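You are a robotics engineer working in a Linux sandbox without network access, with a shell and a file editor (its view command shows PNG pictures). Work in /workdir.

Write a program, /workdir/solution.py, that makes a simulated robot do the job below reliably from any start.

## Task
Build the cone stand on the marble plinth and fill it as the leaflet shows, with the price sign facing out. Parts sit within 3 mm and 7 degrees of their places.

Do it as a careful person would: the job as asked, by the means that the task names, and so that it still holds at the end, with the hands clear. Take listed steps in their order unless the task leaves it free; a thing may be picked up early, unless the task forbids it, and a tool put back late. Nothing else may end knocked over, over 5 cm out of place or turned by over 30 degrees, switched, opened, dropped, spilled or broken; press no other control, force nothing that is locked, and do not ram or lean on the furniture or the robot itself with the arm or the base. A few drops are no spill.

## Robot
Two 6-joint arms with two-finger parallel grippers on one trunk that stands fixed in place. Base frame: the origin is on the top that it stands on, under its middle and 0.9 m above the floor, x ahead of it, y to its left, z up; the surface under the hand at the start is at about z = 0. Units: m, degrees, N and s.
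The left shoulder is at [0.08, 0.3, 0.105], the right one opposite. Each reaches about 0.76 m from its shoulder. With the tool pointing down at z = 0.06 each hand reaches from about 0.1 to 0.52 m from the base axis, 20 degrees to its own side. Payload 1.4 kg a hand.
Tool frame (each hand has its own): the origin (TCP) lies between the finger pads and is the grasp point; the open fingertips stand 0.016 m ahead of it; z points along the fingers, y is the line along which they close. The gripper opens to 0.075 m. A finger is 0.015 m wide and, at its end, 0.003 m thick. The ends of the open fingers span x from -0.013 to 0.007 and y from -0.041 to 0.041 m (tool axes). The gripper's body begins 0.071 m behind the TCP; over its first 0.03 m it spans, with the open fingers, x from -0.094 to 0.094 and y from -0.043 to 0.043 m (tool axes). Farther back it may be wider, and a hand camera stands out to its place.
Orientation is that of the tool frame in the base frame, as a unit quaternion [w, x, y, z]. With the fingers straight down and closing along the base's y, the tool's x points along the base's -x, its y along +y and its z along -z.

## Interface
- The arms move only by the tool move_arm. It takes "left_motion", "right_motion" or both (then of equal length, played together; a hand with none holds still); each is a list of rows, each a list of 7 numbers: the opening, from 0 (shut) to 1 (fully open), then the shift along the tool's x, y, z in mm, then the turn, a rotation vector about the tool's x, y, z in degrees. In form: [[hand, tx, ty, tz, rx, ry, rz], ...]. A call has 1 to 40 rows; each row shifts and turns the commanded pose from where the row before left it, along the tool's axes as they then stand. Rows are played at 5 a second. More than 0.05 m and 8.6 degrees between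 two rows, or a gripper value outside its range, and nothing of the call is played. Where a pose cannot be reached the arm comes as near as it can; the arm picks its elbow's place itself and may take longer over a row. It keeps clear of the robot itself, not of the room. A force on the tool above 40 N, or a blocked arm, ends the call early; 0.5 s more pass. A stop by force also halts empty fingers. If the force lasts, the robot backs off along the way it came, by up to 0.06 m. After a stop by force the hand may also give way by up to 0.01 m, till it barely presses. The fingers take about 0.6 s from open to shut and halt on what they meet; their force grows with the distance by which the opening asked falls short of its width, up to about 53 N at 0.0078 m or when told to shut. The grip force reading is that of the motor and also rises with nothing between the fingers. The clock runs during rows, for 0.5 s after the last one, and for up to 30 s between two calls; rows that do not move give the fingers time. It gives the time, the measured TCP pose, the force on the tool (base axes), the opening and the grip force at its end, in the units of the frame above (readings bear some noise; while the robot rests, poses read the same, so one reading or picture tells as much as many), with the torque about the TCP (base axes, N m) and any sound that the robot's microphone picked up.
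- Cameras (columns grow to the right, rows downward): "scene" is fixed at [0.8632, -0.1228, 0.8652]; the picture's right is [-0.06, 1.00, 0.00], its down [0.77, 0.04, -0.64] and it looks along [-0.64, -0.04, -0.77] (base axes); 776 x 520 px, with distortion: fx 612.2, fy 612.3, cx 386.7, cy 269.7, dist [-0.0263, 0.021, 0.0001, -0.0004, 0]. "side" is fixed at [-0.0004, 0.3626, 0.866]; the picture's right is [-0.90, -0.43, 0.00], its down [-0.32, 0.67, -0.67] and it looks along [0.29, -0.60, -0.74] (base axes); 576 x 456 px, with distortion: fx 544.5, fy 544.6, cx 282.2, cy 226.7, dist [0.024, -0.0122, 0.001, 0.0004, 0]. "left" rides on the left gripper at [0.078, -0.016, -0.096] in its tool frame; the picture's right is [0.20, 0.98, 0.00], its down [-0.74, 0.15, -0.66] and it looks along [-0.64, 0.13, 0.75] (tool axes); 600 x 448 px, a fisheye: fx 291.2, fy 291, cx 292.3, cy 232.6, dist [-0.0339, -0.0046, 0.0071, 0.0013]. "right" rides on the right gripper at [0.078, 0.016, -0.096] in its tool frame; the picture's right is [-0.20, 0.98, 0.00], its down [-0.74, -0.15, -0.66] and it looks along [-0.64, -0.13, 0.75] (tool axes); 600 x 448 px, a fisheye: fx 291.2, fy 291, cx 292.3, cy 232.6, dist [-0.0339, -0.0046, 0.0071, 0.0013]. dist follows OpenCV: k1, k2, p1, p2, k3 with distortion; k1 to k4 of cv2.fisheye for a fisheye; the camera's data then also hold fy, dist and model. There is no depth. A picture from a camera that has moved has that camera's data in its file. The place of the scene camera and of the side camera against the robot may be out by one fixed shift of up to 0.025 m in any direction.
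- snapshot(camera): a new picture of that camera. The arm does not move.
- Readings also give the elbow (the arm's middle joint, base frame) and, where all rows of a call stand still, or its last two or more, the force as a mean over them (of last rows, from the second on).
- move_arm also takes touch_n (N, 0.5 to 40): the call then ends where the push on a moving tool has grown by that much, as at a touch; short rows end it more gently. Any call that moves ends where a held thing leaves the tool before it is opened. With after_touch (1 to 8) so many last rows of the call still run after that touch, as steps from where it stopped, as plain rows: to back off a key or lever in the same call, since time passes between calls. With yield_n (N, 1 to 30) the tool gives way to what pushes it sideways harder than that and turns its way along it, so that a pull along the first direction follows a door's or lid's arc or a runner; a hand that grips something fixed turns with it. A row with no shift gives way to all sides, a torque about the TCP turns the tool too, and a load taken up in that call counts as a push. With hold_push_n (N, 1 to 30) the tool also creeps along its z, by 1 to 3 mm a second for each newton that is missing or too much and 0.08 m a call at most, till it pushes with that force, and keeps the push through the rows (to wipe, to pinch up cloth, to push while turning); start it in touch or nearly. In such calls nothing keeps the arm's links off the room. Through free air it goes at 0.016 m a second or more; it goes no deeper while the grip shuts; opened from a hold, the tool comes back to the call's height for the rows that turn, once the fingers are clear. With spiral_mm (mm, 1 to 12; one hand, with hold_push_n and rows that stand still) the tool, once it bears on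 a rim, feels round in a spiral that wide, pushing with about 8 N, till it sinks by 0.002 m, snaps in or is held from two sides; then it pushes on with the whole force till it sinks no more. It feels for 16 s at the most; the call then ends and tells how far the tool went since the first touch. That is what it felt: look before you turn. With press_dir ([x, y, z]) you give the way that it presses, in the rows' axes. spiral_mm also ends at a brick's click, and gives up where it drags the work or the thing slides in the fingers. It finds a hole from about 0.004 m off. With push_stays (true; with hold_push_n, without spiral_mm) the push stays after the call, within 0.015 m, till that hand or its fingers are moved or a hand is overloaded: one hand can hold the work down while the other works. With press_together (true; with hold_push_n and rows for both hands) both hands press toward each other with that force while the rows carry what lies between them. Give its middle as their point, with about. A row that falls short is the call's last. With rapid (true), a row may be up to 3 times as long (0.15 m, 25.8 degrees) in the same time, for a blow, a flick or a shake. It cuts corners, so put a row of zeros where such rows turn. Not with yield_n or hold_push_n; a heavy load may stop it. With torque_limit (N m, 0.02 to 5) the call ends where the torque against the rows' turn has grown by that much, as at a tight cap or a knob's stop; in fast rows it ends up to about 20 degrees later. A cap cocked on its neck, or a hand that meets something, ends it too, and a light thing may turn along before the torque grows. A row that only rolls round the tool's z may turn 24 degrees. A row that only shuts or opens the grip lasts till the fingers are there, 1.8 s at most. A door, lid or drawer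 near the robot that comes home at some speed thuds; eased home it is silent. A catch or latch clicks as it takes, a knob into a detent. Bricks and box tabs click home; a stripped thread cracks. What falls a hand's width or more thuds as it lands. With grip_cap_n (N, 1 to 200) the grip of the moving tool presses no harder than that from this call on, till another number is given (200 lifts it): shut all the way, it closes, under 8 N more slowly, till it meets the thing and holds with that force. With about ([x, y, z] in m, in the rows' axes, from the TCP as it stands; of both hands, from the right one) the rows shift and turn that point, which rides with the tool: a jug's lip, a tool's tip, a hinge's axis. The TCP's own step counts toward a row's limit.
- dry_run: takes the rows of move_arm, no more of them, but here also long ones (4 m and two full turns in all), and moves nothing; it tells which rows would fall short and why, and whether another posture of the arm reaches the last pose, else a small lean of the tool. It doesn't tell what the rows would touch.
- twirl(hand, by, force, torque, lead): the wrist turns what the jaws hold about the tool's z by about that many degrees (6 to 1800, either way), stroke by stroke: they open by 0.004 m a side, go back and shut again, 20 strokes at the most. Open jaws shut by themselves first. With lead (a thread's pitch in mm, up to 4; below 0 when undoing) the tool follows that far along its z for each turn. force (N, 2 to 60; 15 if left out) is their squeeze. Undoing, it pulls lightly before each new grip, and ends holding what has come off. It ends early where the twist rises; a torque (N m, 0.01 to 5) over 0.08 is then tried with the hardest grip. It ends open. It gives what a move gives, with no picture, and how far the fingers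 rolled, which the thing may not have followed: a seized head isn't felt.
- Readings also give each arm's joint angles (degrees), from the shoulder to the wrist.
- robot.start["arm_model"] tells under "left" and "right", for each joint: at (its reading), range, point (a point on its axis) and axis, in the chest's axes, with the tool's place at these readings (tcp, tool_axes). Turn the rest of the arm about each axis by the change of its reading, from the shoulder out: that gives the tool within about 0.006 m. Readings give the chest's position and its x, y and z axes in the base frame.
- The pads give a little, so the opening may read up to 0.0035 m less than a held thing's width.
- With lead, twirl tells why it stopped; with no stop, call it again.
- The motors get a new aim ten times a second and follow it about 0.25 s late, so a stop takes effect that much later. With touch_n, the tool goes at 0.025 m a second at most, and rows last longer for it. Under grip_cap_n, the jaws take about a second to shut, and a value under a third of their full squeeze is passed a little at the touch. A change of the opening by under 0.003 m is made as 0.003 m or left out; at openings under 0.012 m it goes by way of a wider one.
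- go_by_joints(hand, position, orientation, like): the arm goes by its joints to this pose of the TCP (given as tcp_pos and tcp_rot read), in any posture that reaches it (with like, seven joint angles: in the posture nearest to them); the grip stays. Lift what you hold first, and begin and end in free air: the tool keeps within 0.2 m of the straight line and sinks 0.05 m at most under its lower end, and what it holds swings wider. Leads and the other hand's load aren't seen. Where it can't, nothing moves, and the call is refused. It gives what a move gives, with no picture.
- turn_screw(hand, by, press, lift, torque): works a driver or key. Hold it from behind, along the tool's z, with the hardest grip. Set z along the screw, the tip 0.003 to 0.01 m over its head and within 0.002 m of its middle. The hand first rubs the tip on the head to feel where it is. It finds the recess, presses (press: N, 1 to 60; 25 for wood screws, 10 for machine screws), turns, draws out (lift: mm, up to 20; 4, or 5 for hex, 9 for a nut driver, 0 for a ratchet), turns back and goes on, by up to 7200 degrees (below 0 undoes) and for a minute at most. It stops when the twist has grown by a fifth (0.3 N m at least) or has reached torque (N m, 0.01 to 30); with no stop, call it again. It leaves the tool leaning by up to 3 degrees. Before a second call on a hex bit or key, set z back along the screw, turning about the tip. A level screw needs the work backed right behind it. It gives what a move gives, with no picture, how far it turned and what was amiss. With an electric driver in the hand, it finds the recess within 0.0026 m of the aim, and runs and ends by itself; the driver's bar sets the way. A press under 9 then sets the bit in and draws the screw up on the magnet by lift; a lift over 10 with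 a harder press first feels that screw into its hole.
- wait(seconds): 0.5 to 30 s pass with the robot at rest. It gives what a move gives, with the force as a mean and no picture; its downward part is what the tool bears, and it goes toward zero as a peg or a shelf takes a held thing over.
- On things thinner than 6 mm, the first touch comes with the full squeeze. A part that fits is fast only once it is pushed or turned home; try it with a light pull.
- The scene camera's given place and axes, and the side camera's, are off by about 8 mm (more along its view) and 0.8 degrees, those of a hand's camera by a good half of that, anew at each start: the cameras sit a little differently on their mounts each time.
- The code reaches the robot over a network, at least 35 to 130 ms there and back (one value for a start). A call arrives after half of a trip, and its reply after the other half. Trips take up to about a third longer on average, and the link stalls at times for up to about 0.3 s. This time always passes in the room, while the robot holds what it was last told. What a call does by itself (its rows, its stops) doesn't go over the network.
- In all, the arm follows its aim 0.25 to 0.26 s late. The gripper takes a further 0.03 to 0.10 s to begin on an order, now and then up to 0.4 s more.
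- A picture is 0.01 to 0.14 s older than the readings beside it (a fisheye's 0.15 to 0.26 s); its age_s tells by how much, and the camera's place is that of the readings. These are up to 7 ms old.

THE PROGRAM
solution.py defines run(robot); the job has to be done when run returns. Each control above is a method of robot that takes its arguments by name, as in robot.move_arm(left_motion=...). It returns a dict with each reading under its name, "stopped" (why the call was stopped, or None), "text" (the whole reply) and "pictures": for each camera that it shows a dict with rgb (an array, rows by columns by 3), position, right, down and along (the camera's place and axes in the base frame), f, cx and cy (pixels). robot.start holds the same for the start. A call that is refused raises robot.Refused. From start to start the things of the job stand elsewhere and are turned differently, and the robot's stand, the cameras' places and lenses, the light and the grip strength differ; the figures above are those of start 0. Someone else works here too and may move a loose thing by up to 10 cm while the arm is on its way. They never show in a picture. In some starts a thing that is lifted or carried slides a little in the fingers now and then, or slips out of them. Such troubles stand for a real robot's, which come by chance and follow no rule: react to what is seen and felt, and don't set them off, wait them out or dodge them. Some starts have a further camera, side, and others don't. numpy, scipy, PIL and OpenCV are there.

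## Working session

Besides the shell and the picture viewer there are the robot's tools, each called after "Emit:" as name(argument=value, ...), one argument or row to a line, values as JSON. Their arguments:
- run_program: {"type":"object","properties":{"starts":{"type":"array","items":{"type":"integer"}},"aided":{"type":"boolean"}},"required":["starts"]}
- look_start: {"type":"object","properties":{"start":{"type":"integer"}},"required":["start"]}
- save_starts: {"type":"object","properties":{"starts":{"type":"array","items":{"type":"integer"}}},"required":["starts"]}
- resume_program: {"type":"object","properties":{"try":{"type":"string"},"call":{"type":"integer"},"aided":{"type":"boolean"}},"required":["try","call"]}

Start 0 reads:
clock: 0.0
left_tcp_pos: [0.3978, 0.2965, 0.1053]
left_tcp_rot: [-0.005, 0.0, 1.0, -0.002]
left_force: [-0.6, 0.0, 0.2]
left_ft_torque: [0.01, -0.04, 0.02]
left_finger_gap: 0.075
left_grip_force: 0.0
left_joint angles: [0.4, 25.2, 0.0, 78.3, 77.1, 89.8, 0.4]
left_elbow: [0.1919, 0.2991, 0.344]
right_tcp_pos: [0.1885, -0.6283, 0.1211]
right_tcp_rot: [-0.003, 0.001, 1.0, -0.007]
right_force: [0.1, 0.8, 0.1]
right_ft_torque: [0.0, -0.02, -0.02]
right_finger_gap: 0.075
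right_grip_force: 0.0
right_joint angles: [-62.0, 21.3, 0.0, 80.1, 78.0, 90.6, -61.9]
right_elbow: [0.1149, -0.4021, 0.351]
chest position: [-0.0, -0.0001, 0.105]
chest axes: [[1.0, 0.0, 0.0], [0.0, 1.0, 0.0], [0.0, 0.0, 1.0]]
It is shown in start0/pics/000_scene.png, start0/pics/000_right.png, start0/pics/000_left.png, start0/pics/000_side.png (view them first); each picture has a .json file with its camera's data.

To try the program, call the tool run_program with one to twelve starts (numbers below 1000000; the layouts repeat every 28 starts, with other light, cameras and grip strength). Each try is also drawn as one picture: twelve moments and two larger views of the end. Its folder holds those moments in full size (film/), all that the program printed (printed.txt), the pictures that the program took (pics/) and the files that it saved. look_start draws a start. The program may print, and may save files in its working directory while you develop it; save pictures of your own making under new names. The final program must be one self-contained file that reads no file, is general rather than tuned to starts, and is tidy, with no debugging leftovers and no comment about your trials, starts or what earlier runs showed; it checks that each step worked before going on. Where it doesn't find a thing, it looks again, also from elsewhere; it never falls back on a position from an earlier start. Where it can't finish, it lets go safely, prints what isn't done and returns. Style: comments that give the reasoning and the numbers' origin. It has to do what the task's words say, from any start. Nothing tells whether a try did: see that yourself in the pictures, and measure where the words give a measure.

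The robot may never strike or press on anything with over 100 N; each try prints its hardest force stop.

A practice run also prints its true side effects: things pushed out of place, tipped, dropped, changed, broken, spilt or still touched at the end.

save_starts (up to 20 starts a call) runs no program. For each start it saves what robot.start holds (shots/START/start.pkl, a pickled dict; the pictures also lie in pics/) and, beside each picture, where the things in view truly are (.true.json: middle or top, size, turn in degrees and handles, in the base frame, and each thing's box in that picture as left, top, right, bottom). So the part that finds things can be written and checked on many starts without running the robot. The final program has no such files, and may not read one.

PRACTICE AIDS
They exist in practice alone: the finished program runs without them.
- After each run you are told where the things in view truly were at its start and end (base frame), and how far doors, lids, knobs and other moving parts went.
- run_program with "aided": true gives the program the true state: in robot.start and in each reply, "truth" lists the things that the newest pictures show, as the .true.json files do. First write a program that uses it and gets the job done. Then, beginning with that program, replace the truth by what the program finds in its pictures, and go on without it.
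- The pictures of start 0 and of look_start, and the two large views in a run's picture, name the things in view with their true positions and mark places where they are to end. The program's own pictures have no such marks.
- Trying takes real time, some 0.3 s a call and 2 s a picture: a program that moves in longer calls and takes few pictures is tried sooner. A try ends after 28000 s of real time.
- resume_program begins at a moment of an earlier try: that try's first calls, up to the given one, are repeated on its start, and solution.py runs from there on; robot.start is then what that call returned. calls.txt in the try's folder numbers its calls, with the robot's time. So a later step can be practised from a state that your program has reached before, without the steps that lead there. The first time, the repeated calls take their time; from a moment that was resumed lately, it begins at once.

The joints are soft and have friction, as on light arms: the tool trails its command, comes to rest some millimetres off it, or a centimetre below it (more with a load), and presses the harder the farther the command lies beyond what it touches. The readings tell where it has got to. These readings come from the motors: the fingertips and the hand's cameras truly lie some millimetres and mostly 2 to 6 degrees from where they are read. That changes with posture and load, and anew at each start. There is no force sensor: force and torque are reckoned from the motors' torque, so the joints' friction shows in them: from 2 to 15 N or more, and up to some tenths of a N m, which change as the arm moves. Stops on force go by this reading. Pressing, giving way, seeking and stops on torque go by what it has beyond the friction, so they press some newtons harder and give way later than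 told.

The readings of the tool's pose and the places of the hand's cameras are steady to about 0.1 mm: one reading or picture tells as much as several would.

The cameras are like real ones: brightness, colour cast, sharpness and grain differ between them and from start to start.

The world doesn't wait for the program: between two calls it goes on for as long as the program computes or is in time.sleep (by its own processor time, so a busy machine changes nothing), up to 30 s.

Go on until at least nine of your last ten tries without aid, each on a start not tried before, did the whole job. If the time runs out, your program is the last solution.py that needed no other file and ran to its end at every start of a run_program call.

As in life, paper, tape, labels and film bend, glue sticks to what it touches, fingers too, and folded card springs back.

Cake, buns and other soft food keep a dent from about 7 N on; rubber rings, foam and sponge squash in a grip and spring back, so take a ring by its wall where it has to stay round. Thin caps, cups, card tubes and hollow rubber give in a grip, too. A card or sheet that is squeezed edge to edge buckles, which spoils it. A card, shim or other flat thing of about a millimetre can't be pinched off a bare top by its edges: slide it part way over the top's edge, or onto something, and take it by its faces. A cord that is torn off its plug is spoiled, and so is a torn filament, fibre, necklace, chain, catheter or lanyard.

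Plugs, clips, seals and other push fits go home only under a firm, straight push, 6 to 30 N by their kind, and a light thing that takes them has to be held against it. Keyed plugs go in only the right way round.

```bash
cd /workdir; ls -laR . | head -50; cat start0/pics/*.json; nproc; free -g; python3 -V; python3 -c "import cv2, scipy, numpy; print(cv2.__version__, scipy.__version__, numpy.__version__)"
```

```text
.:
total 16
drwxr-xr-x  4 agent agent 4096 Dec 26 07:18 .
drwxr-xr-x 22 root  root  4096 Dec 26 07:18 ..
drwxr-xr-x  2 agent agent 4096 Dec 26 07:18 pics
drwxr-xr-x  3 agent agent 4096 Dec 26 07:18 start0

./pics:
total 8
drwxr-xr-x 2 agent agent 4096 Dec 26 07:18 .
drwxr-xr-x 4 agent agent 4096 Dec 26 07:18 ..

./start0:
total 12
drwxr-xr-x 3 agent agent 4096 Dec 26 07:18 .
drwxr-xr-x 4 agent agent 4096 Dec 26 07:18 ..
drwxr-xr-x 2 agent agent 4096 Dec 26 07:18 pics

./start0/pics:
total 1764
drwxr-xr-x 2 agent agent   4096 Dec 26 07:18 .
drwxr-xr-x 3 agent agent   4096 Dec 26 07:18 ..
-rw-r--r-- 1 agent agent    274 Jan  1  1970 000_left.json
-rw-r--r-- 1 agent agent 332410 Jan  1  1970 000_left.png
-rw-r--r-- 1 agent agent    272 Jan  1  1970 000_right.json
-rw-r--r-- 1 agent agent 340862 Jan  1  1970 000_right.png
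-rw-r--r-- 1 agent agent    277 Jan  1  1970 000_scene.json
-rw-r--r-- 1 agent agent 662006 Jan  1  1970 000_scene.png
-rw-r--r-- 1 agent agent    271 Jan  1  1970 000_side.json
-rw-r--r-- 1 agent agent 437569 Jan  1  1970 000_side.png
{"position": [0.3195, 0.281, 0.2025], "right": [-0.202, 0.9794, -0.0024], "down": [0.7468, 0.1556, 0.6466], "along": [0.6337, 0.1288, -0.7628], "f": 291.2, "cx": 292.3, "cy": 232.6, "fy": 291.0, "dist": [-0.0339, -0.0046, 0.0071, 0.0013], "model": "fisheye", "age_s": 0.213}{"position": [0.111, -0.61, 0.2179], "right": [0.205, 0.9786, -0.0159], "down": [0.7418, -0.1448, 0.6548], "along": [0.6386, -0.146, -0.7556], "f": 291.2, "cx": 292.3, "cy": 232.6, "fy": 291.0, "dist": [-0.0339, -0.0046, 0.0071, 0.0013], "model": "fisheye", "age_s": 0.23}{"position": [0.8632, -0.1228, 0.8652], "right": [-0.0576, 0.9983, 0.0], "down": [0.7661, 0.0442, -0.6412], "along": [-0.6402, -0.0369, -0.7673], "f": 612.2, "cx": 386.7, "cy": 269.7, "fy": 612.3, "dist": [-0.0263, 0.021, 0.0001, -0.0004, 0], "model": "radial", "age_s": 0.059}{"position": [-0.0004, 0.3626, 0.866], "right": [-0.9026, -0.4305, 0.0], "down": [-0.3196, 0.67, -0.67], "along": [0.2884, -0.6048, -0.7423], "f": 544.5, "cx": 282.2, "cy": 226.7, "fy": 544.6, "dist": [0.024, -0.0122, 0.001, 0.0004, 0], "model": "radial", "age_s": 0.097}2
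               total        used        free      shared  buff/cache   available
Mem:               3           0           3           0           0           3
Swap:              0           0           0
Python 3.13.15
4.12.0 1.16.1 2.3.5
```

View /workdir/start0/pics/000_scene.png

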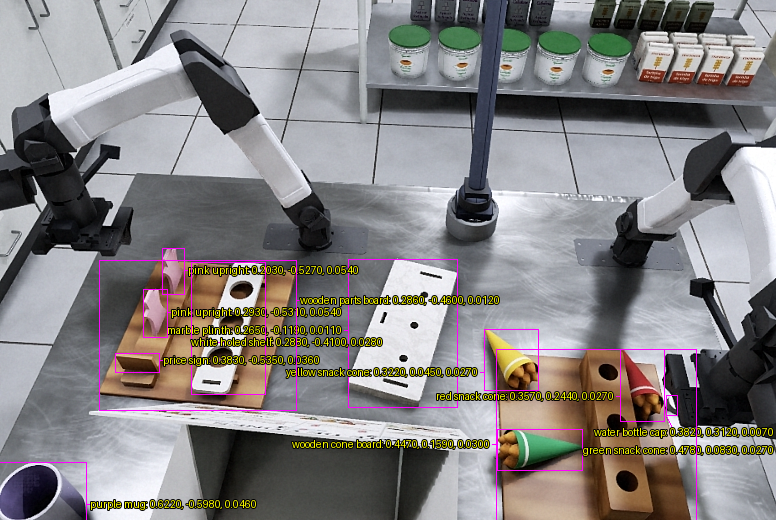

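View /workdir/start0/pics/000_right.png

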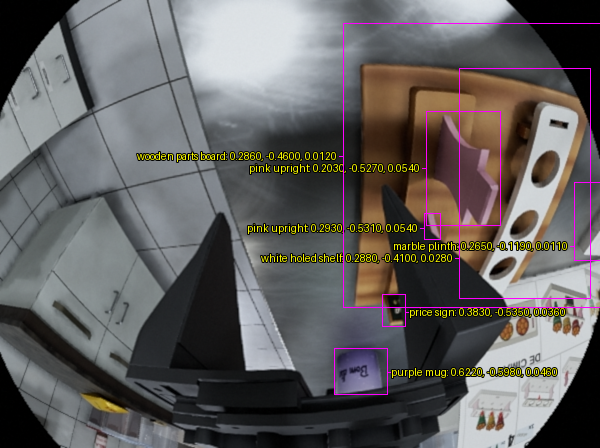

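View /workdir/start0/pics/000_left.png

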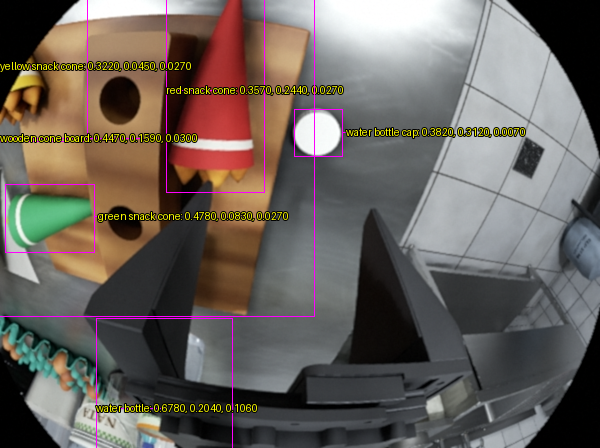

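View /workdir/start0/pics/000_side.png

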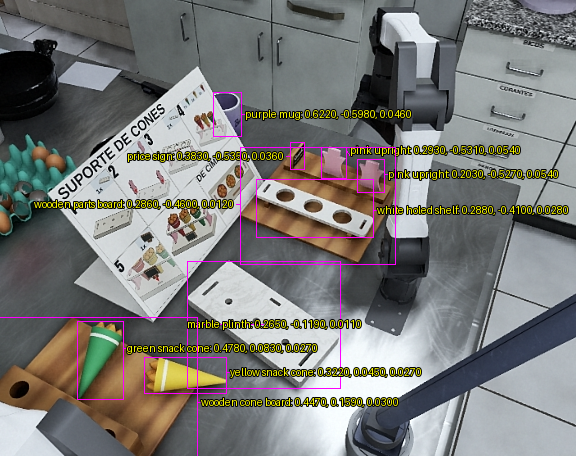

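Emit:
save_starts(
  starts=[0,1,2,3,4,5,6,7,8,9,10,11,12,13,14,15,16,17,18,19],
)

```text
shots/0: start.pkl, pics/000_scene.true.json, pics/000_right.true.json, pics/000_left.true.json, pics/000_side.true.json
shots/1: start.pkl, pics/000_scene.true.json, pics/000_right.true.json, pics/000_left.true.json, pics/000_side.true.json
shots/2: start.pkl, pics/000_scene.true.json, pics/000_right.true.json, pics/000_left.true.json, pics/000_side.true.json
shots/3: start.pkl, pics/000_scene.true.json, pics/000_right.true.json, pics/000_left.true.json, pics/000_side.true.json
shots/4: start.pkl, pics/000_scene.true.json, pics/000_right.true.json, pics/000_left.true.json, pics/000_side.true.json
shots/5: start.pkl, pics/000_scene.true.json, pics/000_right.true.json, pics/000_left.true.json, pics/000_side.true.json
shots/6: start.pkl, pics/000_scene.true.json, pics/000_right.true.json, pics/000_left.true.json, pics/000_side.true.json
shots/7: start.pkl, pics/000_scene.true.json, pics/000_right.true.json, pics/000_left.true.json, pics/000_side.true.json
shots/8: start.pkl, pics/000_scene.true.json, pics/000_right.true.json, pics/000_left.true.json, pics/000_side.true.json
shots/9: start.pkl, pics/000_scene.true.json, pics/000_right.true.json, pics/000_left.true.json, pics/000_side.true.json
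shots/10: start.pkl, pics/000_scene.true.json, pics/000_right.true.json, pics/000_left.true.json, pics/000_side.true.json
shots/11: start.pkl, pics/000_scene.true.json, pics/000_right.true.json, pics/000_left.true.json, pics/000_side.true.json
shots/12: start.pkl, pics/000_scene.true.json, pics/000_right.true.json, pics/000_left.true.json, pics/000_side.true.json
shots/13: start.pkl, pics/000_scene.true.json, pics/000_right.true.json, pics/000_left.true.json, pics/000_side.true.json
shots/14: start.pkl, pics/000_scene.true.json, pics/000_right.true.json, pics/000_left.true.json, pics/000_side.true.json
shots/15: start.pkl, pics/000_scene.true.json, pics/000_right.true.json, pics/000_left.true.json, pics/000_side.true.json
shots/16: start.pkl, pics/000_scene.true.json, pics/000_right.true.json, pics/000_left.true.json, pics/000_side.true.json
shots/17: start.pkl, pics/000_scene.true.json, pics/000_right.true.json, pics/000_left.true.json, pics/000_side.true.json
shots/18: start.pkl, pics/000_scene.true.json, pics/000_right.true.json, pics/000_left.true.json, pics/000_side.true.json
shots/19: start.pkl, pics/000_scene.true.json, pics/000_right.true.json, pics/000_left.true.json, pics/000_side.true.json
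```

Emit:
look_start(
  start=1,
)

```text
clock: 0.0
left_tcp_pos: [0.3959, 0.2968, 0.1167]
left_tcp_rot: [-0.009, 0.0, 1.0, -0.002]
left_force: [-0.7, -0.6, 0.0]
left_ft_torque: [-0.01, 0.03, 0.03]
left_finger_gap: 0.0749
left_grip_force: 0.0
left_joint angles: [0.4, 25.2, 0.0, 75.8, 80.0, 89.8, 0.4]
left_elbow: [0.1921, 0.2991, 0.344]
right_tcp_pos: [0.3966, -0.2969, 0.1217]
right_tcp_rot: [-0.013, -0.001, 1.0, 0.002]
right_force: [0.6, 0.7, 0.0]
right_ft_torque: [-0.01, 0.04, 0.0]
right_finger_gap: 0.0749
right_grip_force: 0.1
right_joint angles: [0.4, 25.9, 0.0, 73.7, 81.9, 89.8, 0.3]
right_elbow: [0.1949, -0.2991, 0.3429]
chest position: [-0.0001, 0.0001, 0.105]
chest axes: [[1.0, 0.0, 0.0], [0.0, 1.0, 0.0], [0.0, 0.0, 1.0]]
pictures: runs/002_start1/pics/000_scene.png, runs/002_start1/pics/000_right.png, runs/002_start1/pics/000_left.png, runs/002_start1/pics/000_side.png
```

Emit:
save_starts(
  starts=[20,21,22,23,24,25,26,27,28,29,30,31,32,33,34,35,36,37,38,39],
)

```text
shots/20: start.pkl, pics/000_scene.true.json, pics/000_right.true.json, pics/000_left.true.json, pics/000_side.true.json
shots/21: start.pkl, pics/000_scene.true.json, pics/000_right.true.json, pics/000_left.true.json, pics/000_side.true.json
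shots/22: start.pkl, pics/000_scene.true.json, pics/000_right.true.json, pics/000_left.true.json, pics/000_side.true.json
shots/23: start.pkl, pics/000_scene.true.json, pics/000_right.true.json, pics/000_left.true.json, pics/000_side.true.json
shots/24: start.pkl, pics/000_scene.true.json, pics/000_right.true.json, pics/000_left.true.json, pics/000_side.true.json
shots/25: start.pkl, pics/000_scene.true.json, pics/000_right.true.json, pics/000_left.true.json, pics/000_side.true.json
shots/26: start.pkl, pics/000_scene.true.json, pics/000_right.true.json, pics/000_left.true.json, pics/000_side.true.json
shots/27: start.pkl, pics/000_scene.true.json, pics/000_right.true.json, pics/000_left.true.json, pics/000_side.true.json
shots/28: start.pkl, pics/000_scene.true.json, pics/000_right.true.json, pics/000_left.true.json, pics/000_side.true.json
shots/29: start.pkl, pics/000_scene.true.json, pics/000_right.true.json, pics/000_left.true.json, pics/000_side.true.json
shots/30: start.pkl, pics/000_scene.true.json, pics/000_right.true.json, pics/000_left.true.json, pics/000_side.true.json
shots/31: start.pkl, pics/000_scene.true.json, pics/000_right.true.json, pics/000_left.true.json, pics/000_side.true.json
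shots/32: start.pkl, pics/000_scene.true.json, pics/000_right.true.json, pics/000_left.true.json, pics/000_side.true.json
shots/33: start.pkl, pics/000_scene.true.json, pics/000_right.true.json, pics/000_left.true.json, pics/000_side.true.json
shots/34: start.pkl, pics/000_scene.true.json, pics/000_right.true.json, pics/000_left.true.json, pics/000_side.true.json
shots/35: start.pkl, pics/000_scene.true.json, pics/000_right.true.json, pics/000_left.true.json, pics/000_side.true.json
shots/36: start.pkl, pics/000_scene.true.json, pics/000_right.true.json, pics/000_left.true.json, pics/000_side.true.json
shots/37: start.pkl, pics/000_scene.true.json, pics/000_right.true.json, pics/000_left.true.json, pics/000_side.true.json
shots/38: start.pkl, pics/000_scene.true.json, pics/000_right.true.json, pics/000_left.true.json, pics/000_side.true.json
shots/39: start.pkl, pics/000_scene.true.json, pics/000_right.true.json, pics/000_left.true.json, pics/000_side.true.json
```

```bash
cd /workdir; ls -la shots/0 shots/0/pics; for f in shots/0/pics/*.true.json; do echo $f; python3 -m json.tool --compact $f; done; python3 -c "
import pickle
d=pickle.load(open('shots/0/start.pkl','rb'))
for k,v in d.items():
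    if k=='pictures':
        for c,p in v.items(): print(c,{a:(b if a!='rgb' else b.shape) for a,b in p.items()})
    else: print(k,repr(v))
"
```

```text
shots/0:
total 3548
drwxr-xr-x  3 agent agent    4096 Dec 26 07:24 .
drwxr-xr-x 42 agent agent    4096 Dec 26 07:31 ..
drwxr-xr-x  2 agent agent    4096 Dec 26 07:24 pics
-rw-r--r--  1 agent agent 3616784 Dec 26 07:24 start.pkl

shots/0/pics:
total 1760
drwxr-xr-x 2 agent agent   4096 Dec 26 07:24 .
drwxr-xr-x 3 agent agent   4096 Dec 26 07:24 ..
-rw-r--r-- 1 agent agent    274 Jan  1  1970 000_left.json
-rw-r--r-- 1 agent agent 332354 Jan  1  1970 000_left.png
-rw-r--r-- 1 agent agent   2135 Jan  1  1970 000_left.true.json
-rw-r--r-- 1 agent agent    272 Jan  1  1970 000_right.json
-rw-r--r-- 1 agent agent 337091 Jan  1  1970 000_right.png
-rw-r--r-- 1 agent agent   2167 Jan  1  1970 000_right.true.json
-rw-r--r-- 1 agent agent    277 Jan  1  1970 000_scene.json
-rw-r--r-- 1 agent agent 656616 Jan  1  1970 000_scene.png
-rw-r--r-- 1 agent agent   2312 Jan  1  1970 000_scene.true.json
-rw-r--r-- 1 agent agent    271 Jan  1  1970 000_side.json
-rw-r--r-- 1 agent agent 424479 Jan  1  1970 000_side.png
-rw-r--r-- 1 agent agent   2254 Jan  1  1970 000_side.true.json
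shots/0/pics/000_left.true.json
{"time_s":0.0,"things":[{"name":"marble plinth","centre":[0.265,-0.119,0.011],"size":[0.27,0.116,0.022],"yaw":-13.0,"tilt":0,"foot_top_z":[0.0,0.022]},{"name":"pink upright","centre":[0.203,-0.527,0.054],"size":[0.056,0.006,0.088],"yaw":-2.0,"tilt":0,"foot_top_z":[0.011,0.098]},{"name":"pink upright","centre":[0.293,-0.531,0.054],"size":[0.056,0.006,0.088],"yaw":-2.0,"tilt":0,"foot_top_z":[0.011,0.098]},{"name":"white holed shelf","centre":[0.288,-0.41,0.028],"size":[0.26,0.058,0.008],"yaw":-3.0,"tilt":0,"foot_top_z":[0.024,0.032]},{"name":"price sign","centre":[0.383,-0.535,0.036],"size":[0.058,0.006,0.052],"yaw":-93.0,"tilt":0,"foot_top_z":[0.011,0.062]},{"name":"red snack cone","centre":[0.357,0.244,0.027],"size":[0.056,0.056,0.133],"yaw":-139.0,"tilt":78,"foot_top_z":[-0.019,0.072],"box":[166,-12,264,192]},{"name":"yellow snack cone","centre":[0.322,0.045,0.027],"size":[0.056,0.056,0.133],"yaw":119.0,"tilt":77,"foot_top_z":[-0.021,0.075],"box":[-18,-11,87,141]},{"name":"green snack cone","centre":[0.478,0.083,0.027],"size":[0.056,0.056,0.133],"yaw":-173.0,"tilt":78,"foot_top_z":[-0.021,0.075],"box":[5,184,94,252]},{"name":"water bottle cap","centre":[0.382,0.312,0.007],"size":[0.032,0.032,0.014],"yaw":-90.0,"tilt":0,"foot_top_z":[0.0,0.014],"box":[294,109,342,156]},{"name":"wooden cone board","centre":[0.447,0.159,0.03],"size":[0.26,0.28,0.06],"yaw":-92.0,"tilt":0,"foot_top_z":[0.0,0.06],"box":[-18,-45,314,316]},{"name":"wooden parts board","centre":[0.286,-0.46,0.012],"size":[0.26,0.28,0.024],"yaw":-92.0,"tilt":0,"foot_top_z":[0.0,0.024]},{"name":"water bottle","centre":[0.678,0.204,0.106],"size":[0.065,0.063,0.212],"yaw":-98.0,"tilt":0,"foot_top_z":[0.0,0.212],"box":[96,318,232,503]},{"name":"purple mug","centre":[0.622,-0.598,0.046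],"size":[0.115,0.076,0.091],"yaw":-33.0,"tilt":0,"foot_top_z":[0.0,0.091],"handles":[[0.664,-0.626,0.052]]}]}
shots/0/pics/000_right.true.json
{"time_s":0.0,"things":[{"name":"marble plinth","centre":[0.265,-0.119,0.011],"size":[0.27,0.116,0.022],"yaw":-13.0,"tilt":0,"foot_top_z":[0.0,0.022],"box":[574,182,611,260]},{"name":"pink upright","centre":[0.203,-0.527,0.054],"size":[0.056,0.006,0.088],"yaw":-2.0,"tilt":0,"foot_top_z":[0.011,0.098],"box":[426,111,500,225]},{"name":"pink upright","centre":[0.293,-0.531,0.054],"size":[0.056,0.006,0.088],"yaw":-2.0,"tilt":0,"foot_top_z":[0.011,0.098],"box":[424,213,440,239]},{"name":"white holed shelf","centre":[0.288,-0.41,0.028],"size":[0.26,0.058,0.008],"yaw":-3.0,"tilt":0,"foot_top_z":[0.024,0.032],"box":[459,68,590,298]},{"name":"price sign","centre":[0.383,-0.535,0.036],"size":[0.058,0.006,0.052],"yaw":-93.0,"tilt":0,"foot_top_z":[0.011,0.062],"box":[382,294,405,326]},{"name":"red snack cone","centre":[0.357,0.244,0.027],"size":[0.056,0.056,0.133],"yaw":-139.0,"tilt":78,"foot_top_z":[-0.019,0.072]},{"name":"yellow snack cone","centre":[0.322,0.045,0.027],"size":[0.056,0.056,0.133],"yaw":119.0,"tilt":77,"foot_top_z":[-0.021,0.075]},{"name":"green snack cone","centre":[0.478,0.083,0.027],"size":[0.056,0.056,0.133],"yaw":-173.0,"tilt":78,"foot_top_z":[-0.021,0.075]},{"name":"water bottle cap","centre":[0.382,0.312,0.007],"size":[0.032,0.032,0.014],"yaw":-90.0,"tilt":0,"foot_top_z":[0.0,0.014]},{"name":"wooden cone board","centre":[0.447,0.159,0.03],"size":[0.26,0.28,0.06],"yaw":-92.0,"tilt":0,"foot_top_z":[0.0,0.06]},{"name":"wooden parts board","centre":[0.286,-0.46,0.012],"size":[0.26,0.28,0.024],"yaw":-92.0,"tilt":0,"foot_top_z":[0.0,0.024],"box":[343,23,607,307]},{"name":"water bottle","centre":[0.678,0.204,0.106],"size":[0.065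,0.063,0.212],"yaw":-98.0,"tilt":0,"foot_top_z":[0.0,0.212]},{"name":"purple mug","centre":[0.622,-0.598,0.046],"size":[0.115,0.076,0.091],"yaw":-33.0,"tilt":0,"foot_top_z":[0.0,0.091],"handles":[[0.664,-0.626,0.052]],"box":[334,348,387,394]}]}
shots/0/pics/000_scene.true.json
{"time_s":0.0,"things":[{"name":"marble plinth","centre":[0.265,-0.119,0.011],"size":[0.27,0.116,0.022],"yaw":-13.0,"tilt":0,"foot_top_z":[0.0,0.022],"box":[348,259,457,407]},{"name":"pink upright","centre":[0.203,-0.527,0.054],"size":[0.056,0.006,0.088],"yaw":-2.0,"tilt":0,"foot_top_z":[0.011,0.098],"box":[162,248,184,294]},{"name":"pink upright","centre":[0.293,-0.531,0.054],"size":[0.056,0.006,0.088],"yaw":-2.0,"tilt":0,"foot_top_z":[0.011,0.098],"box":[143,289,167,337]},{"name":"white holed shelf","centre":[0.288,-0.41,0.028],"size":[0.26,0.058,0.008],"yaw":-3.0,"tilt":0,"foot_top_z":[0.024,0.032],"box":[191,262,265,394]},{"name":"price sign","centre":[0.383,-0.535,0.036],"size":[0.058,0.006,0.052],"yaw":-93.0,"tilt":0,"foot_top_z":[0.011,0.062],"box":[115,353,159,372]},{"name":"red snack cone","centre":[0.357,0.244,0.027],"size":[0.056,0.056,0.133],"yaw":-139.0,"tilt":78,"foot_top_z":[-0.019,0.072],"box":[620,349,664,421]},{"name":"yellow snack cone","centre":[0.322,0.045,0.027],"size":[0.056,0.056,0.133],"yaw":119.0,"tilt":77,"foot_top_z":[-0.021,0.075],"box":[484,329,538,390]},{"name":"green snack cone","centre":[0.478,0.083,0.027],"size":[0.056,0.056,0.133],"yaw":-173.0,"tilt":78,"foot_top_z":[-0.021,0.075],"box":[497,429,582,470]},{"name":"water bottle cap","centre":[0.382,0.312,0.007],"size":[0.032,0.032,0.014],"yaw":-90.0,"tilt":0,"foot_top_z":[0.0,0.014],"box":[666,395,677,415]},{"name":"wooden cone board","centre":[0.447,0.159,0.03],"size":[0.26,0.28,0.06],"yaw":-92.0,"tilt":0,"foot_top_z":[0.0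,0.06],"box":[496,349,696,542]},{"name":"wooden parts board","centre":[0.286,-0.46,0.012],"size":[0.26,0.28,0.024],"yaw":-92.0,"tilt":0,"foot_top_z":[0.0,0.024],"box":[99,260,296,410]},{"name":"water bottle","centre":[0.678,0.204,0.106],"size":[0.065,0.063,0.212],"yaw":-98.0,"tilt":0,"foot_top_z":[0.0,0.212]},{"name":"purple mug","centre":[0.622,-0.598,0.046],"size":[0.115,0.076,0.091],"yaw":-33.0,"tilt":0,"foot_top_z":[0.0,0.091],"handles":[[0.664,-0.626,0.052]],"box":[-17,462,86,541]}]}
shots/0/pics/000_side.true.json
{"time_s":0.0,"things":[{"name":"marble plinth","centre":[0.265,-0.119,0.011],"size":[0.27,0.116,0.022],"yaw":-13.0,"tilt":0,"foot_top_z":[0.0,0.022],"box":[187,261,340,388]},{"name":"pink upright","centre":[0.203,-0.527,0.054],"size":[0.056,0.006,0.088],"yaw":-2.0,"tilt":0,"foot_top_z":[0.011,0.098],"box":[357,159,384,192]},{"name":"pink upright","centre":[0.293,-0.531,0.054],"size":[0.056,0.006,0.088],"yaw":-2.0,"tilt":0,"foot_top_z":[0.011,0.098],"box":[321,147,346,178]},{"name":"white holed shelf","centre":[0.288,-0.41,0.028],"size":[0.26,0.058,0.008],"yaw":-3.0,"tilt":0,"foot_top_z":[0.024,0.032],"box":[256,179,373,237]},{"name":"price sign","centre":[0.383,-0.535,0.036],"size":[0.058,0.006,0.052],"yaw":-93.0,"tilt":0,"foot_top_z":[0.011,0.062],"box":[290,142,304,169]},{"name":"red snack cone","centre":[0.357,0.244,0.027],"size":[0.056,0.056,0.133],"yaw":-139.0,"tilt":78,"foot_top_z":[-0.019,0.072]},{"name":"yellow snack cone","centre":[0.322,0.045,0.027],"size":[0.056,0.056,0.133],"yaw":119.0,"tilt":77,"foot_top_z":[-0.021,0.075],"box":[144,357,226,393]},{"name":"green snack cone","centre":[0.478,0.083,0.027],"size":[0.056,0.056,0.133],"yaw":-173.0,"tilt":78,"foot_top_z":[-0.021,0.075],"box":[77,321,123,399]},{"name":"water bottle cap","centre":[0.382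,0.312,0.007],"size":[0.032,0.032,0.014],"yaw":-90.0,"tilt":0,"foot_top_z":[0.0,0.014]},{"name":"wooden cone board","centre":[0.447,0.159,0.03],"size":[0.26,0.28,0.06],"yaw":-92.0,"tilt":0,"foot_top_z":[0.0,0.06],"box":[-13,317,197,461]},{"name":"wooden parts board","centre":[0.286,-0.46,0.012],"size":[0.26,0.28,0.024],"yaw":-92.0,"tilt":0,"foot_top_z":[0.0,0.024],"box":[240,147,395,264]},{"name":"water bottle","centre":[0.678,0.204,0.106],"size":[0.065,0.063,0.212],"yaw":-98.0,"tilt":0,"foot_top_z":[0.0,0.212]},{"name":"purple mug","centre":[0.622,-0.598,0.046],"size":[0.115,0.076,0.091],"yaw":-33.0,"tilt":0,"foot_top_z":[0.0,0.091],"handles":[[0.664,-0.626,0.052]],"box":[213,92,241,136]}]}
stopped None
text 'clock: 0.0\nleft_tcp_pos: [0.3978, 0.2965, 0.1053]\nleft_tcp_rot: [-0.005, 0.0, 1.0, -0.002]\nleft_force: [-0.6, 0.0, 0.2]\nleft_ft_torque: [0.01, -0.04, 0.02]\nleft_finger_gap: 0.075\nleft_grip_force: 0.0\nleft_joint angles: [0.4, 25.2, 0.0, 78.3, 77.1, 89.8, 0.4]\nleft_elbow: [0.1919, 0.2991, 0.344]\nright_tcp_pos: [0.1885, -0.6283, 0.1211]\nright_tcp_rot: [-0.003, 0.001, 1.0, -0.007]\nright_force: [0.1, 0.8, 0.1]\nright_ft_torque: [0.0, -0.02, -0.02]\nright_finger_gap: 0.075\nright_grip_force: 0.0\nright_joint angles: [-62.0, 21.3, 0.0, 80.1, 78.0, 90.6, -61.9]\nright_elbow: [0.1149, -0.4021, 0.351]\nchest position: [-0.0, -0.0001, 0.105]\nchest axes: [[1.0, 0.0, 0.0], [0.0, 1.0, 0.0], [0.0, 0.0, 1.0]]'
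clock 0.0
left_tcp_pos [0.3978, 0.2965, 0.1053]
left_tcp_rot [-0.005, 0.0, 1.0, -0.002]
left_force [-0.6, 0.0, 0.2]
left_ft_torque [0.01, -0.04, 0.02]
left_finger_gap 0.075
left_grip_force 0.0
left_joint angles [0.4, 25.2, 0.0, 78.3, 77.1, 89.8, 0.4]
left_elbow [0.1919, 0.2991, 0.344]
right_tcp_pos [0.1885, -0.6283, 0.1211]
right_tcp_rot [-0.003, 0.001, 1.0, -0.007]
right_force [0.1, 0.8, 0.1]
right_ft_torque [0.0, -0.02, -0.02]
right_finger_gap 0.075
right_grip_force 0.0
right_joint angles [-62.0, 21.3, 0.0, 80.1, 78.0, 90.6, -61.9]
right_elbow [0.1149, -0.4021, 0.351]
chest position [-0.0, -0.0001, 0.105]
chest axes [[1.0, 0.0, 0.0], [0.0, 1.0, 0.0], [0.0, 0.0, 1.0]]
scene {'position': array([ 0.8632, -0.1228,  0.8652]), 'right': array([-0.0576,  0.9983,  0.    ]), 'down': array([ 0.7661,  0.0442, -0.6412]), 'along': array([-0.6402, -0.0369, -0.7673]), 'f': 612.2, 'cx': 386.7, 'cy': 269.7, 'fy': 612.3, 'dist': array([-0.0263,  0.021 ,  0.0001, -0.0004,  0.    ]), 'model': 'radial', 'age_s': 0.059, 'rgb': (520, 776, 3)}
right {'position': array([ 0.111 , -0.61  ,  0.2179]), 'right': array([ 0.205 ,  0.9786, -0.0159]), 'down': array([ 0.7418, -0.1448,  0.6548]), 'along': array([ 0.6386, -0.146 , -0.7556]), 'f': 291.2, 'cx': 292.3, 'cy': 232.6, 'fy': 291.0, 'dist': array([-0.0339, -0.0046,  0.0071,  0.0013]), 'model': 'fisheye', 'age_s': 0.23, 'rgb': (448, 600, 3)}
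left {'position': array([0.3195, 0.281 , 0.2025]), 'right': array([-0.202 ,  0.9794, -0.0024]), 'down': array([0.7468, 0.1556, 0.6466]), 'along': array([ 0.6337,  0.1288, -0.7628]), 'f': 291.2, 'cx': 292.3, 'cy': 232.6, 'fy': 291.0, 'dist': array([-0.0339, -0.0046,  0.0071,  0.0013]), 'model': 'fisheye', 'age_s': 0.213, 'rgb': (448, 600, 3)}
side {'position': array([-4.000e-04,  3.626e-01,  8.660e-01]), 'right': array([-0.9026, -0.4305,  0.    ]), 'down': array([-0.3196,  0.67  , -0.67  ]), 'along': array([ 0.2884, -0.6048, -0.7423]), 'f': 544.5, 'cx': 282.2, 'cy': 226.7, 'fy': 544.6, 'dist': array([ 0.024 , -0.0122,  0.001 ,  0.0004,  0.    ]), 'model': 'radial', 'age_s': 0.097, 'rgb': (456, 576, 3)}
arm_model {'left': {'at': [0.44, 25.17, 0.0, 78.34, 77.12, 89.75, 0.41], 'range': [[-148.0, 173.0], [-88.0, 118.0], [0.0, 0.0], [2.0, 175.0], [-88.0, 88.0], [2.0, 178.0], [-118.0, 118.0]], 'point': [[0.06, 0.3, -0.0409], [0.08, 0.2998, 0.0], [0.08, 0.2998, 0.0], [0.1923, 0.299, 0.239], [0.4445, 0.297, 0.2401], [0.4832, 0.2967, 0.1656], [0.4433, 0.2969, 0.1308]], 'axis': [[0.0, 0.0, -1.0], [0.0077, 1.0, 0.0], [0.0, 0.0, 0.0], [0.0077, 1.0, 0.0], [0.0077, 1.0, 0.0], [0.9999, -0.0077, -0.011], [0.0111, 0.0042, 0.9999]], 'slides': [False, False, False, False, False, False, False], 'tcp': [0.3979, 0.2964, 0.0003], 'tool_axes': [[-0.9999, 0.0005, 0.0111], [0.0005, 1.0, -0.0042], [-0.0111, -0.0042, -0.9999]]}, 'right': {'at': [-61.99, 21.35, 0.0, 80.06, 78.0, 90.61, -61.89], 'range': [[-148.0, 173.0], [-88.0, 118.0], [0.0, 0.0], [2.0, 175.0], [-88.0, 88.0], [2.0, 178.0], [-118.0, 118.0]], 'point': [[0.06, -0.3, -0.0409], [0.0694, -0.3176, 0.0], [0.0694, -0.3176, 0.0], [0.1145, -0.4025, 0.2459], [0.2329, -0.625, 0.2563], [0.2518, -0.6606, 0.1827], [0.2331, -0.6262, 0.147]], 'axis':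 [[0.0, 0.0, 1.0], [0.8829, 0.4697, 0.0], [0.0, 0.0, 0.0], [0.8829, 0.4697, 0.0], [0.8829, 0.4697, 0.0], [-0.4696, 0.8828, -0.0105], [-0.0045, -0.0142, -0.9999]], 'slides': [False, False, False, False, False, False, False], 'tcp': [0.1885, -0.628, 0.0162], 'tool_axes': [[-1.0, 0.0018, 0.0045], [0.0017, 0.9999, -0.0142], [-0.0045, -0.0142, -0.9999]]}}
```

```bash
cd /workdir; cat > tr.py <<'E'
import json,glob,sys
for s in range(40):
    d=json.load(open(f'shots/{s}/pics/000_scene.true.json'))
    print('--',s)
    for t in d['things']:
        print('   ',t['name'],t['centre'],t['size'],t['yaw'],t['tilt'], '' if 'box' in t else 'NOBOX')
E
python3 tr.py | head -150
```

```text
-- 0
    marble plinth [0.265, -0.119, 0.011] [0.27, 0.116, 0.022] -13.0 0 
    pink upright [0.203, -0.527, 0.054] [0.056, 0.006, 0.088] -2.0 0 
    pink upright [0.293, -0.531, 0.054] [0.056, 0.006, 0.088] -2.0 0 
    white holed shelf [0.288, -0.41, 0.028] [0.26, 0.058, 0.008] -3.0 0 
    price sign [0.383, -0.535, 0.036] [0.058, 0.006, 0.052] -93.0 0 
    red snack cone [0.357, 0.244, 0.027] [0.056, 0.056, 0.133] -139.0 78 
    yellow snack cone [0.322, 0.045, 0.027] [0.056, 0.056, 0.133] 119.0 77 
    green snack cone [0.478, 0.083, 0.027] [0.056, 0.056, 0.133] -173.0 78 
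    water bottle cap [0.382, 0.312, 0.007] [0.032, 0.032, 0.014] -90.0 0 
    wooden cone board [0.447, 0.159, 0.03] [0.26, 0.28, 0.06] -92.0 0 
    wooden parts board [0.286, -0.46, 0.012] [0.26, 0.28, 0.024] -92.0 0 
    water bottle [0.678, 0.204, 0.106] [0.065, 0.063, 0.212] -98.0 0 NOBOX
    purple mug [0.622, -0.598, 0.046] [0.115, 0.076, 0.091] -33.0 0 
-- 1
    marble plinth [0.283, -0.149, 0.011] [0.27, 0.116, 0.022] -95.0 0 
    pink upright [0.195, -0.51, 0.054] [0.056, 0.006, 0.088] -2.0 0 
    pink upright [0.285, -0.513, 0.054] [0.056, 0.006, 0.088] -2.0 0 
    white holed shelf [0.279, -0.392, 0.028] [0.26, 0.058, 0.008] -2.0 0 
    price sign [0.375, -0.516, 0.036] [0.058, 0.006, 0.052] -92.0 0 
    red snack cone [0.436, 0.051, 0.027] [0.056, 0.056, 0.133] 43.0 78 
    yellow snack cone [0.36, 0.276, 0.027] [0.056, 0.056, 0.133] 67.0 78 
    green snack cone [0.293, 0.049, 0.027] [0.056, 0.056, 0.133] 80.0 78 
    water bottle cap [0.382, 0.312, 0.007] [0.032, 0.032, 0.014] -90.0 0 
    leaflet [0.52, -0.225, 0.133] [0.42, 0.193, 0.265] -92.0 0 
    wooden cone board [0.386, 0.154, 0.03] [0.26, 0.28, 0.06] -92.0 0 
    wooden parts board [0.277, -0.443, 0.012] [0.26, 0.28, 0.024] -92.0 0 
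    water bottle [0.678, 0.204, 0.106] [0.065, 0.063, 0.212] -98.0 0 
    small black dish [0.755, -0.375, 0.015] [0.166, 0.162, 0.03] -90.0 0 NOBOX
    empty flavouring bottle [0.776, -0.352, 0.029] [0.028, 0.028, 0.11] -90.0 77 NOBOX
-- 2
    marble plinth [0.27, 0.027, 0.011] [0.27, 0.116, 0.022] -178.0 0 
    pink upright [0.207, -0.3, 0.054] [0.056, 0.006, 0.088] -2.0 0 
    pink upright [0.297, -0.303, 0.054] [0.056, 0.006, 0.088] -2.0 0 
    white holed shelf [0.292, -0.183, 0.028] [0.26, 0.058, 0.008] -2.0 0 
    price sign [0.387, -0.307, 0.036] [0.058, 0.006, 0.052] -92.0 0 
    red snack cone [0.567, 0.35, 0.067] [0.056, 0.056, 0.133] -168.0 0 
    yellow snack cone [0.355, 0.488, 0.027] [0.056, 0.056, 0.133] -146.0 89 
    green snack cone [0.374, 0.267, 0.027] [0.056, 0.056, 0.133] -150.0 78 
    wooden cone board [0.401, 0.36, 0.03] [0.26, 0.28, 0.06] -85.0 0 
    wooden parts board [0.289, -0.233, 0.012] [0.26, 0.28, 0.024] -92.0 0 
    purple mug [0.587, -0.429, 0.046] [0.115, 0.076, 0.091] 13.0 0 
    water bottle cap [0.374, 0.517, 0.007] [0.032, 0.032, 0.014] -85.0 0 
    water bottle [0.671, 0.433, 0.106] [0.065, 0.063, 0.212] -93.0 0 
    leaflet [0.534, -0.017, 0.133] [0.42, 0.193, 0.265] -92.0 0 
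    zested lime [0.73, -0.16, 0.027] [0.049, 0.049, 0.047] -159.0 0 NOBOX
    small black dish [0.755, -0.175, 0.015] [0.166, 0.162, 0.03] -90.0 0 
-- 3
    marble plinth [0.274, -0.114, 0.011] [0.27, 0.116, 0.022] -155.0 0 
    pink upright [0.238, -0.496, 0.054] [0.056, 0.006, 0.088] -1.0 0 
    pink upright [0.328, -0.498, 0.054] [0.056, 0.006, 0.088] -1.0 0 
    white holed shelf [0.32, -0.378, 0.028] [0.26, 0.058, 0.008] -1.0 0 
    price sign [0.418, -0.499, 0.036] [0.058, 0.006, 0.052] -91.0 0 
    red snack cone [0.474, 0.098, 0.027] [0.056, 0.056, 0.133] 50.0 78 
    yellow snack cone [0.56, 0.205, 0.067] [0.056, 0.056, 0.133] -66.0 0 
    green snack cone [0.407, 0.235, 0.027] [0.056, 0.056, 0.133] 101.0 78 
    water bottle cap [0.382, 0.312, 0.007] [0.032, 0.032, 0.014] -90.0 0 
    wooden cone board [0.403, 0.155, 0.03] [0.26, 0.28, 0.06] -90.0 0 
    wooden parts board [0.319, -0.428, 0.012] [0.26, 0.28, 0.024] -91.0 0 
    water bottle [0.678, 0.204, 0.106] [0.065, 0.063, 0.212] -98.0 0 
-- 4
    marble plinth [0.264, -0.202, 0.011] [0.27, 0.116, 0.022] -56.0 0 
    pink upright [0.245, -0.615, 0.054] [0.056, 0.006, 0.088] 7.0 0 
    pink upright [0.334, -0.605, 0.054] [0.056, 0.006, 0.088] 7.0 0 
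    white holed shelf [0.311, -0.487, 0.028] [0.26, 0.058, 0.008] 7.0 0 
    price sign [0.423, -0.594, 0.036] [0.058, 0.006, 0.052] -83.0 0 
    red snack cone [0.51, -0.017, 0.027] [0.056, 0.056, 0.133] 111.0 78 
    yellow snack cone [0.402, 0.06, 0.027] [0.056, 0.056, 0.133] 81.0 78 
    green snack cone [0.396, 0.231, 0.027] [0.056, 0.056, 0.133] -88.0 79 
    water bottle cap [0.382, 0.263, 0.007] [0.032, 0.032, 0.014] -90.0 0 
    leaflet [0.525, -0.285, 0.133] [0.42, 0.193, 0.265] -83.0 0 
    wooden cone board [0.42, 0.101, 0.03] [0.26, 0.28, 0.06] -89.0 0 
    wooden parts board [0.316, -0.537, 0.012] [0.26, 0.28, 0.024] -83.0 0 
    water bottle [0.678, 0.154, 0.106] [0.065, 0.063, 0.212] -98.0 0 
    zested lime [0.73, -0.41, 0.027] [0.049, 0.049, 0.047] -159.0 0 
    small black dish [0.755, -0.425, 0.015] [0.166, 0.162, 0.03] -90.0 0 
    empty flavouring bottle [0.776, -0.402, 0.029] [0.028, 0.028, 0.11] -90.0 77 NOBOX
-- 5
    marble plinth [0.211, -0.15, 0.011] [0.27, 0.116, 0.022] -94.0 0 
    pink upright [0.191, -0.521, 0.054] [0.056, 0.006, 0.088] -4.0 0 
    pink upright [0.281, -0.527, 0.054] [0.056, 0.006, 0.088] -4.0 0 
    white holed shelf [0.28, -0.406, 0.028] [0.26, 0.058, 0.008] -4.0 0 
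    price sign [0.371, -0.533, 0.036] [0.058, 0.006, 0.052] -94.0 0 
    red snack cone [0.279, 0.099, 0.027] [0.056, 0.056, 0.133] 88.0 78 
    yellow snack cone [0.353, 0.229, 0.027] [0.056, 0.056, 0.133] -95.0 78 
    green snack cone [0.471, 0.052, 0.027] [0.056, 0.056, 0.133] -166.0 78 
    water bottle cap [0.382, 0.312, 0.007] [0.032, 0.032, 0.014] -90.0 0 
    leaflet [0.527, -0.248, 0.133] [0.42, 0.193, 0.265] -94.0 0 
    wooden cone board [0.393, 0.14, 0.03] [0.26, 0.28, 0.06] -89.0 0 
    wooden parts board [0.276, -0.456, 0.012] [0.26, 0.28, 0.024] -94.0 0 
    water bottle [0.678, 0.204, 0.106] [0.065, 0.063, 0.212] -98.0 0 
    zested lime [0.73, -0.36, 0.027] [0.049, 0.049, 0.047] -159.0 0 NOBOX
    small black dish [0.755, -0.375, 0.015] [0.166, 0.162, 0.03] -90.0 0 NOBOX
    purple mug [0.661, -0.579, 0.046] [0.115, 0.076, 0.091] 18.0 0 NOBOX
-- 6
    marble plinth [0.269, -0.114, 0.011] [0.27, 0.116, 0.022] 169.0 0 
    pink upright [0.205, -0.54, 0.054] [0.056, 0.006, 0.088] -3.0 0 
    pink upright [0.295, -0.545, 0.054] [0.056, 0.006, 0.088] -3.0 0 
    white holed shelf [0.292, -0.425, 0.028] [0.26, 0.058, 0.008] -3.0 0 
    price sign [0.384, -0.55, 0.036] [0.058, 0.006, 0.052] -93.0 0 
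    red snack cone [0.354, 0.048, 0.027] [0.056, 0.056, 0.133] 64.0 78 
    yellow snack cone [0.468, 0.297, 0.023] [0.056, 0.056, 0.133] -23.0 85 
    green snack cone [0.421, 0.274, 0.027] [0.056, 0.056, 0.133] -33.0 77 
    water bottle cap [0.382, 0.312, 0.007] [0.032, 0.032, 0.014] -90.0 0 
    leaflet [0.537, -0.263, 0.133] [0.42, 0.193, 0.265] -93.0 0 
    wooden cone board [0.412, 0.142, 0.03] [0.26, 0.28, 0.06] -94.0 0 
    wooden parts board [0.288, -0.475, 0.012] [0.26, 0.28, 0.024] -93.0 0 
    water bottle [0.678, 0.204, 0.106] [0.065, 0.063, 0.212] -98.0 0 
    purple mug [0.588, -0.612, 0.046] [0.115, 0.076, 0.091] -25.0 0 
    small black dish [0.755, -0.375, 0.015] [0.166, 0.162, 0.03] -90.0 0 
    empty flavouring bottle [0.776, -0.352, 0.029] [0.028, 0.028, 0.11] -90.0 77 
-- 7
    marble plinth [0.231, 0.047, 0.011] [0.27, 0.116, 0.022] -133.0 0 
    pink upright [0.196, -0.348, 0.054] [0.056, 0.006, 0.088] 1.0 0 
    pink upright [0.286, -0.346, 0.054] [0.056, 0.006, 0.088] 1.0 0 
    white holed shelf [0.274, -0.226, 0.028] [0.26, 0.058, 0.008] 1.0 0 
    price sign [0.376, -0.344, 0.036] [0.058, 0.006, 0.052] -89.0 0 
    red snack cone [0.422, 0.475, 0.027] [0.056, 0.056, 0.133] 59.0 78 
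    yellow snack cone [0.475, 0.252, 0.027] [0.056, 0.056, 0.133] 143.0 78 
    green snack cone [0.389, 0.277, 0.027] [0.056, 0.056, 0.133] 22.0 78 
    wooden cone board [0.411, 0.348, 0.03] [0.26, 0.28, 0.06] -96.0 0 
    wooden parts board [0.275, -0.276, 0.012] [0.26, 0.28, 0.024] -89.0 0 
    water bottle cap [0.382, 0.512, 0.007] [0.032, 0.032, 0.014] -90.0 0 
    leaflet [0.506, -0.046, 0.133] [0.42, 0.193, 0.265] -89.0 0 
    purple mug [0.692, -0.352, 0.046] [0.115, 0.076, 0.091] -13.0 0 NOBOX
    water bottle [0.678, 0.404, 0.106] [0.065, 0.063, 0.212] -98.0 0 
    small black dish [0.755, -0.175, 0.015] [0.166, 0.162, 0.03] -90.0 0 
-- 8
    marble plinth [0.253, 0.062, 0.011] [0.27, 0.116, 0.022] -163.0 0 
    pink upright [0.233, -0.315, 0.054] [0.056, 0.006, 0.088] 0.0 0 
    pink upright [0.323, -0.315, 0.054] [0.056, 0.006, 0.088] 0.0 0 
    white holed shelf [0.313, -0.195, 0.028] [0.26, 0.058, 0.008] 0.0 0 
    price sign [0.413, -0.315, 0.036] [0.058, 0.006, 0.052] -90.0 0 
    red snack cone [0.361, 0.276, 0.027] [0.056, 0.056, 0.133] -45.0 78 
    yellow snack cone [0.568, 0.371, 0.067] [0.056, 0.056, 0.133] -151.0 0 
    green snack cone [0.571, 0.306, 0.023] [0.056, 0.056, 0.133] -104.0 85 
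    wooden cone board [0.403, 0.355, 0.03] [0.26, 0.28, 0.06] -90.0 0 
    wooden parts board [0.313, -0.245, 0.012] [0.26, 0.28, 0.024] -90.0 0 
    water bottle cap [0.382, 0.512, 0.007] [0.032, 0.032, 0.014] -90.0 0 
    water bottle [0.678, 0.404, 0.106] [0.065, 0.063, 0.212] -98.0 0 
    leaflet [0.549, -0.02, 0.133] [0.42, 0.193, 0.265] -90.0 0 
    purple mug [0.705, -0.39, 0.046] [0.115, 0.076, 0.091] 13.0 0 
    zested lime [0.73, -0.16, 0.027] [0.049, 0.049, 0.047] -159.0 0 NOBOX
    small black dish [0.755, -0.175, 0.015] [0.166, 0.162, 0.03] -90.0 0 
-- 9
    marble plinth [0.27, -0.095, 0.011] [0.27, 0.116, 0.022] 169.0 0 
    pink upright [0.212, -0.545, 0.054] [0.056, 0.006, 0.088] -2.0 0 
    pink upright [0.302, -0.548, 0.054] [0.056, 0.006, 0.088] -2.0 0 
    white holed shelf [0.297, -0.428, 0.028] [0.26, 0.058, 0.008] -2.0 0 
    price sign [0.392, -0.552, 0.036] [0.058, 0.006, 0.052] -92.0 0 Traceback (most recent call last):
  File "/workdir/tr.py", line 6, in <module>
    print('   ',t['name'],t['centre'],t['size'],t['yaw'],t['tilt'], '' if 'box' in t else 'NOBOX')
    ~~~~~^^^^^^^^^^^^^^^^^^^^^^^^^^^^^^^^^^^^^^^^^^^^^^^^^^^^^^^^^^^^^^^^^^^^^^^^^^^^^^^^^^^^^^^^^
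BrokenPipeError: [Errno 32] Broken pipe
```

```bash
cd /workdir; mkdir -p v; cat > mont.py <<'E'
import cv2,numpy as np,sys
def mont(files,out,cols,scale=1.0,labels=None):
    ims=[]
    for i,f in enumerate(files):
        im=cv2.imread(f) if isinstance(f,str) else f
        if im is None: im=np.zeros((100,100,3),np.uint8)
        im=cv2.resize(im,None,fx=scale,fy=scale,interpolation=cv2.INTER_AREA if scale<1 else cv2.INTER_CUBIC)
        if labels: cv2.putText(im,str(labels[i]),(5,20),0,0.7,(0,255,255),2)
        ims.append(im)
    h=max(i.shape[0] for i in ims);w=max(i.shape[1] for i in ims)
    rows=(len(ims)+cols-1)//cols
    M=np.zeros((rows*h,cols*w,3),np.uint8)
    for i,im in enumerate(ims):
        r,c=divmod(i,cols);M[r*h:r*h+im.shape[0],c*w:c*w+im.shape[1]]=im
    cv2.imwrite(out,M)
E
python3 -c "
from mont import *
mont([f'shots/{s}/pics/000_scene.png' for s in range(9)],'v/m0.png',3,0.8,list(range(9)))
mont([f'shots/{s}/pics/000_side.png' for s in range(9)],'v/m1.png',3,1,list(range(9)))
"
```

```text
(no output)
```

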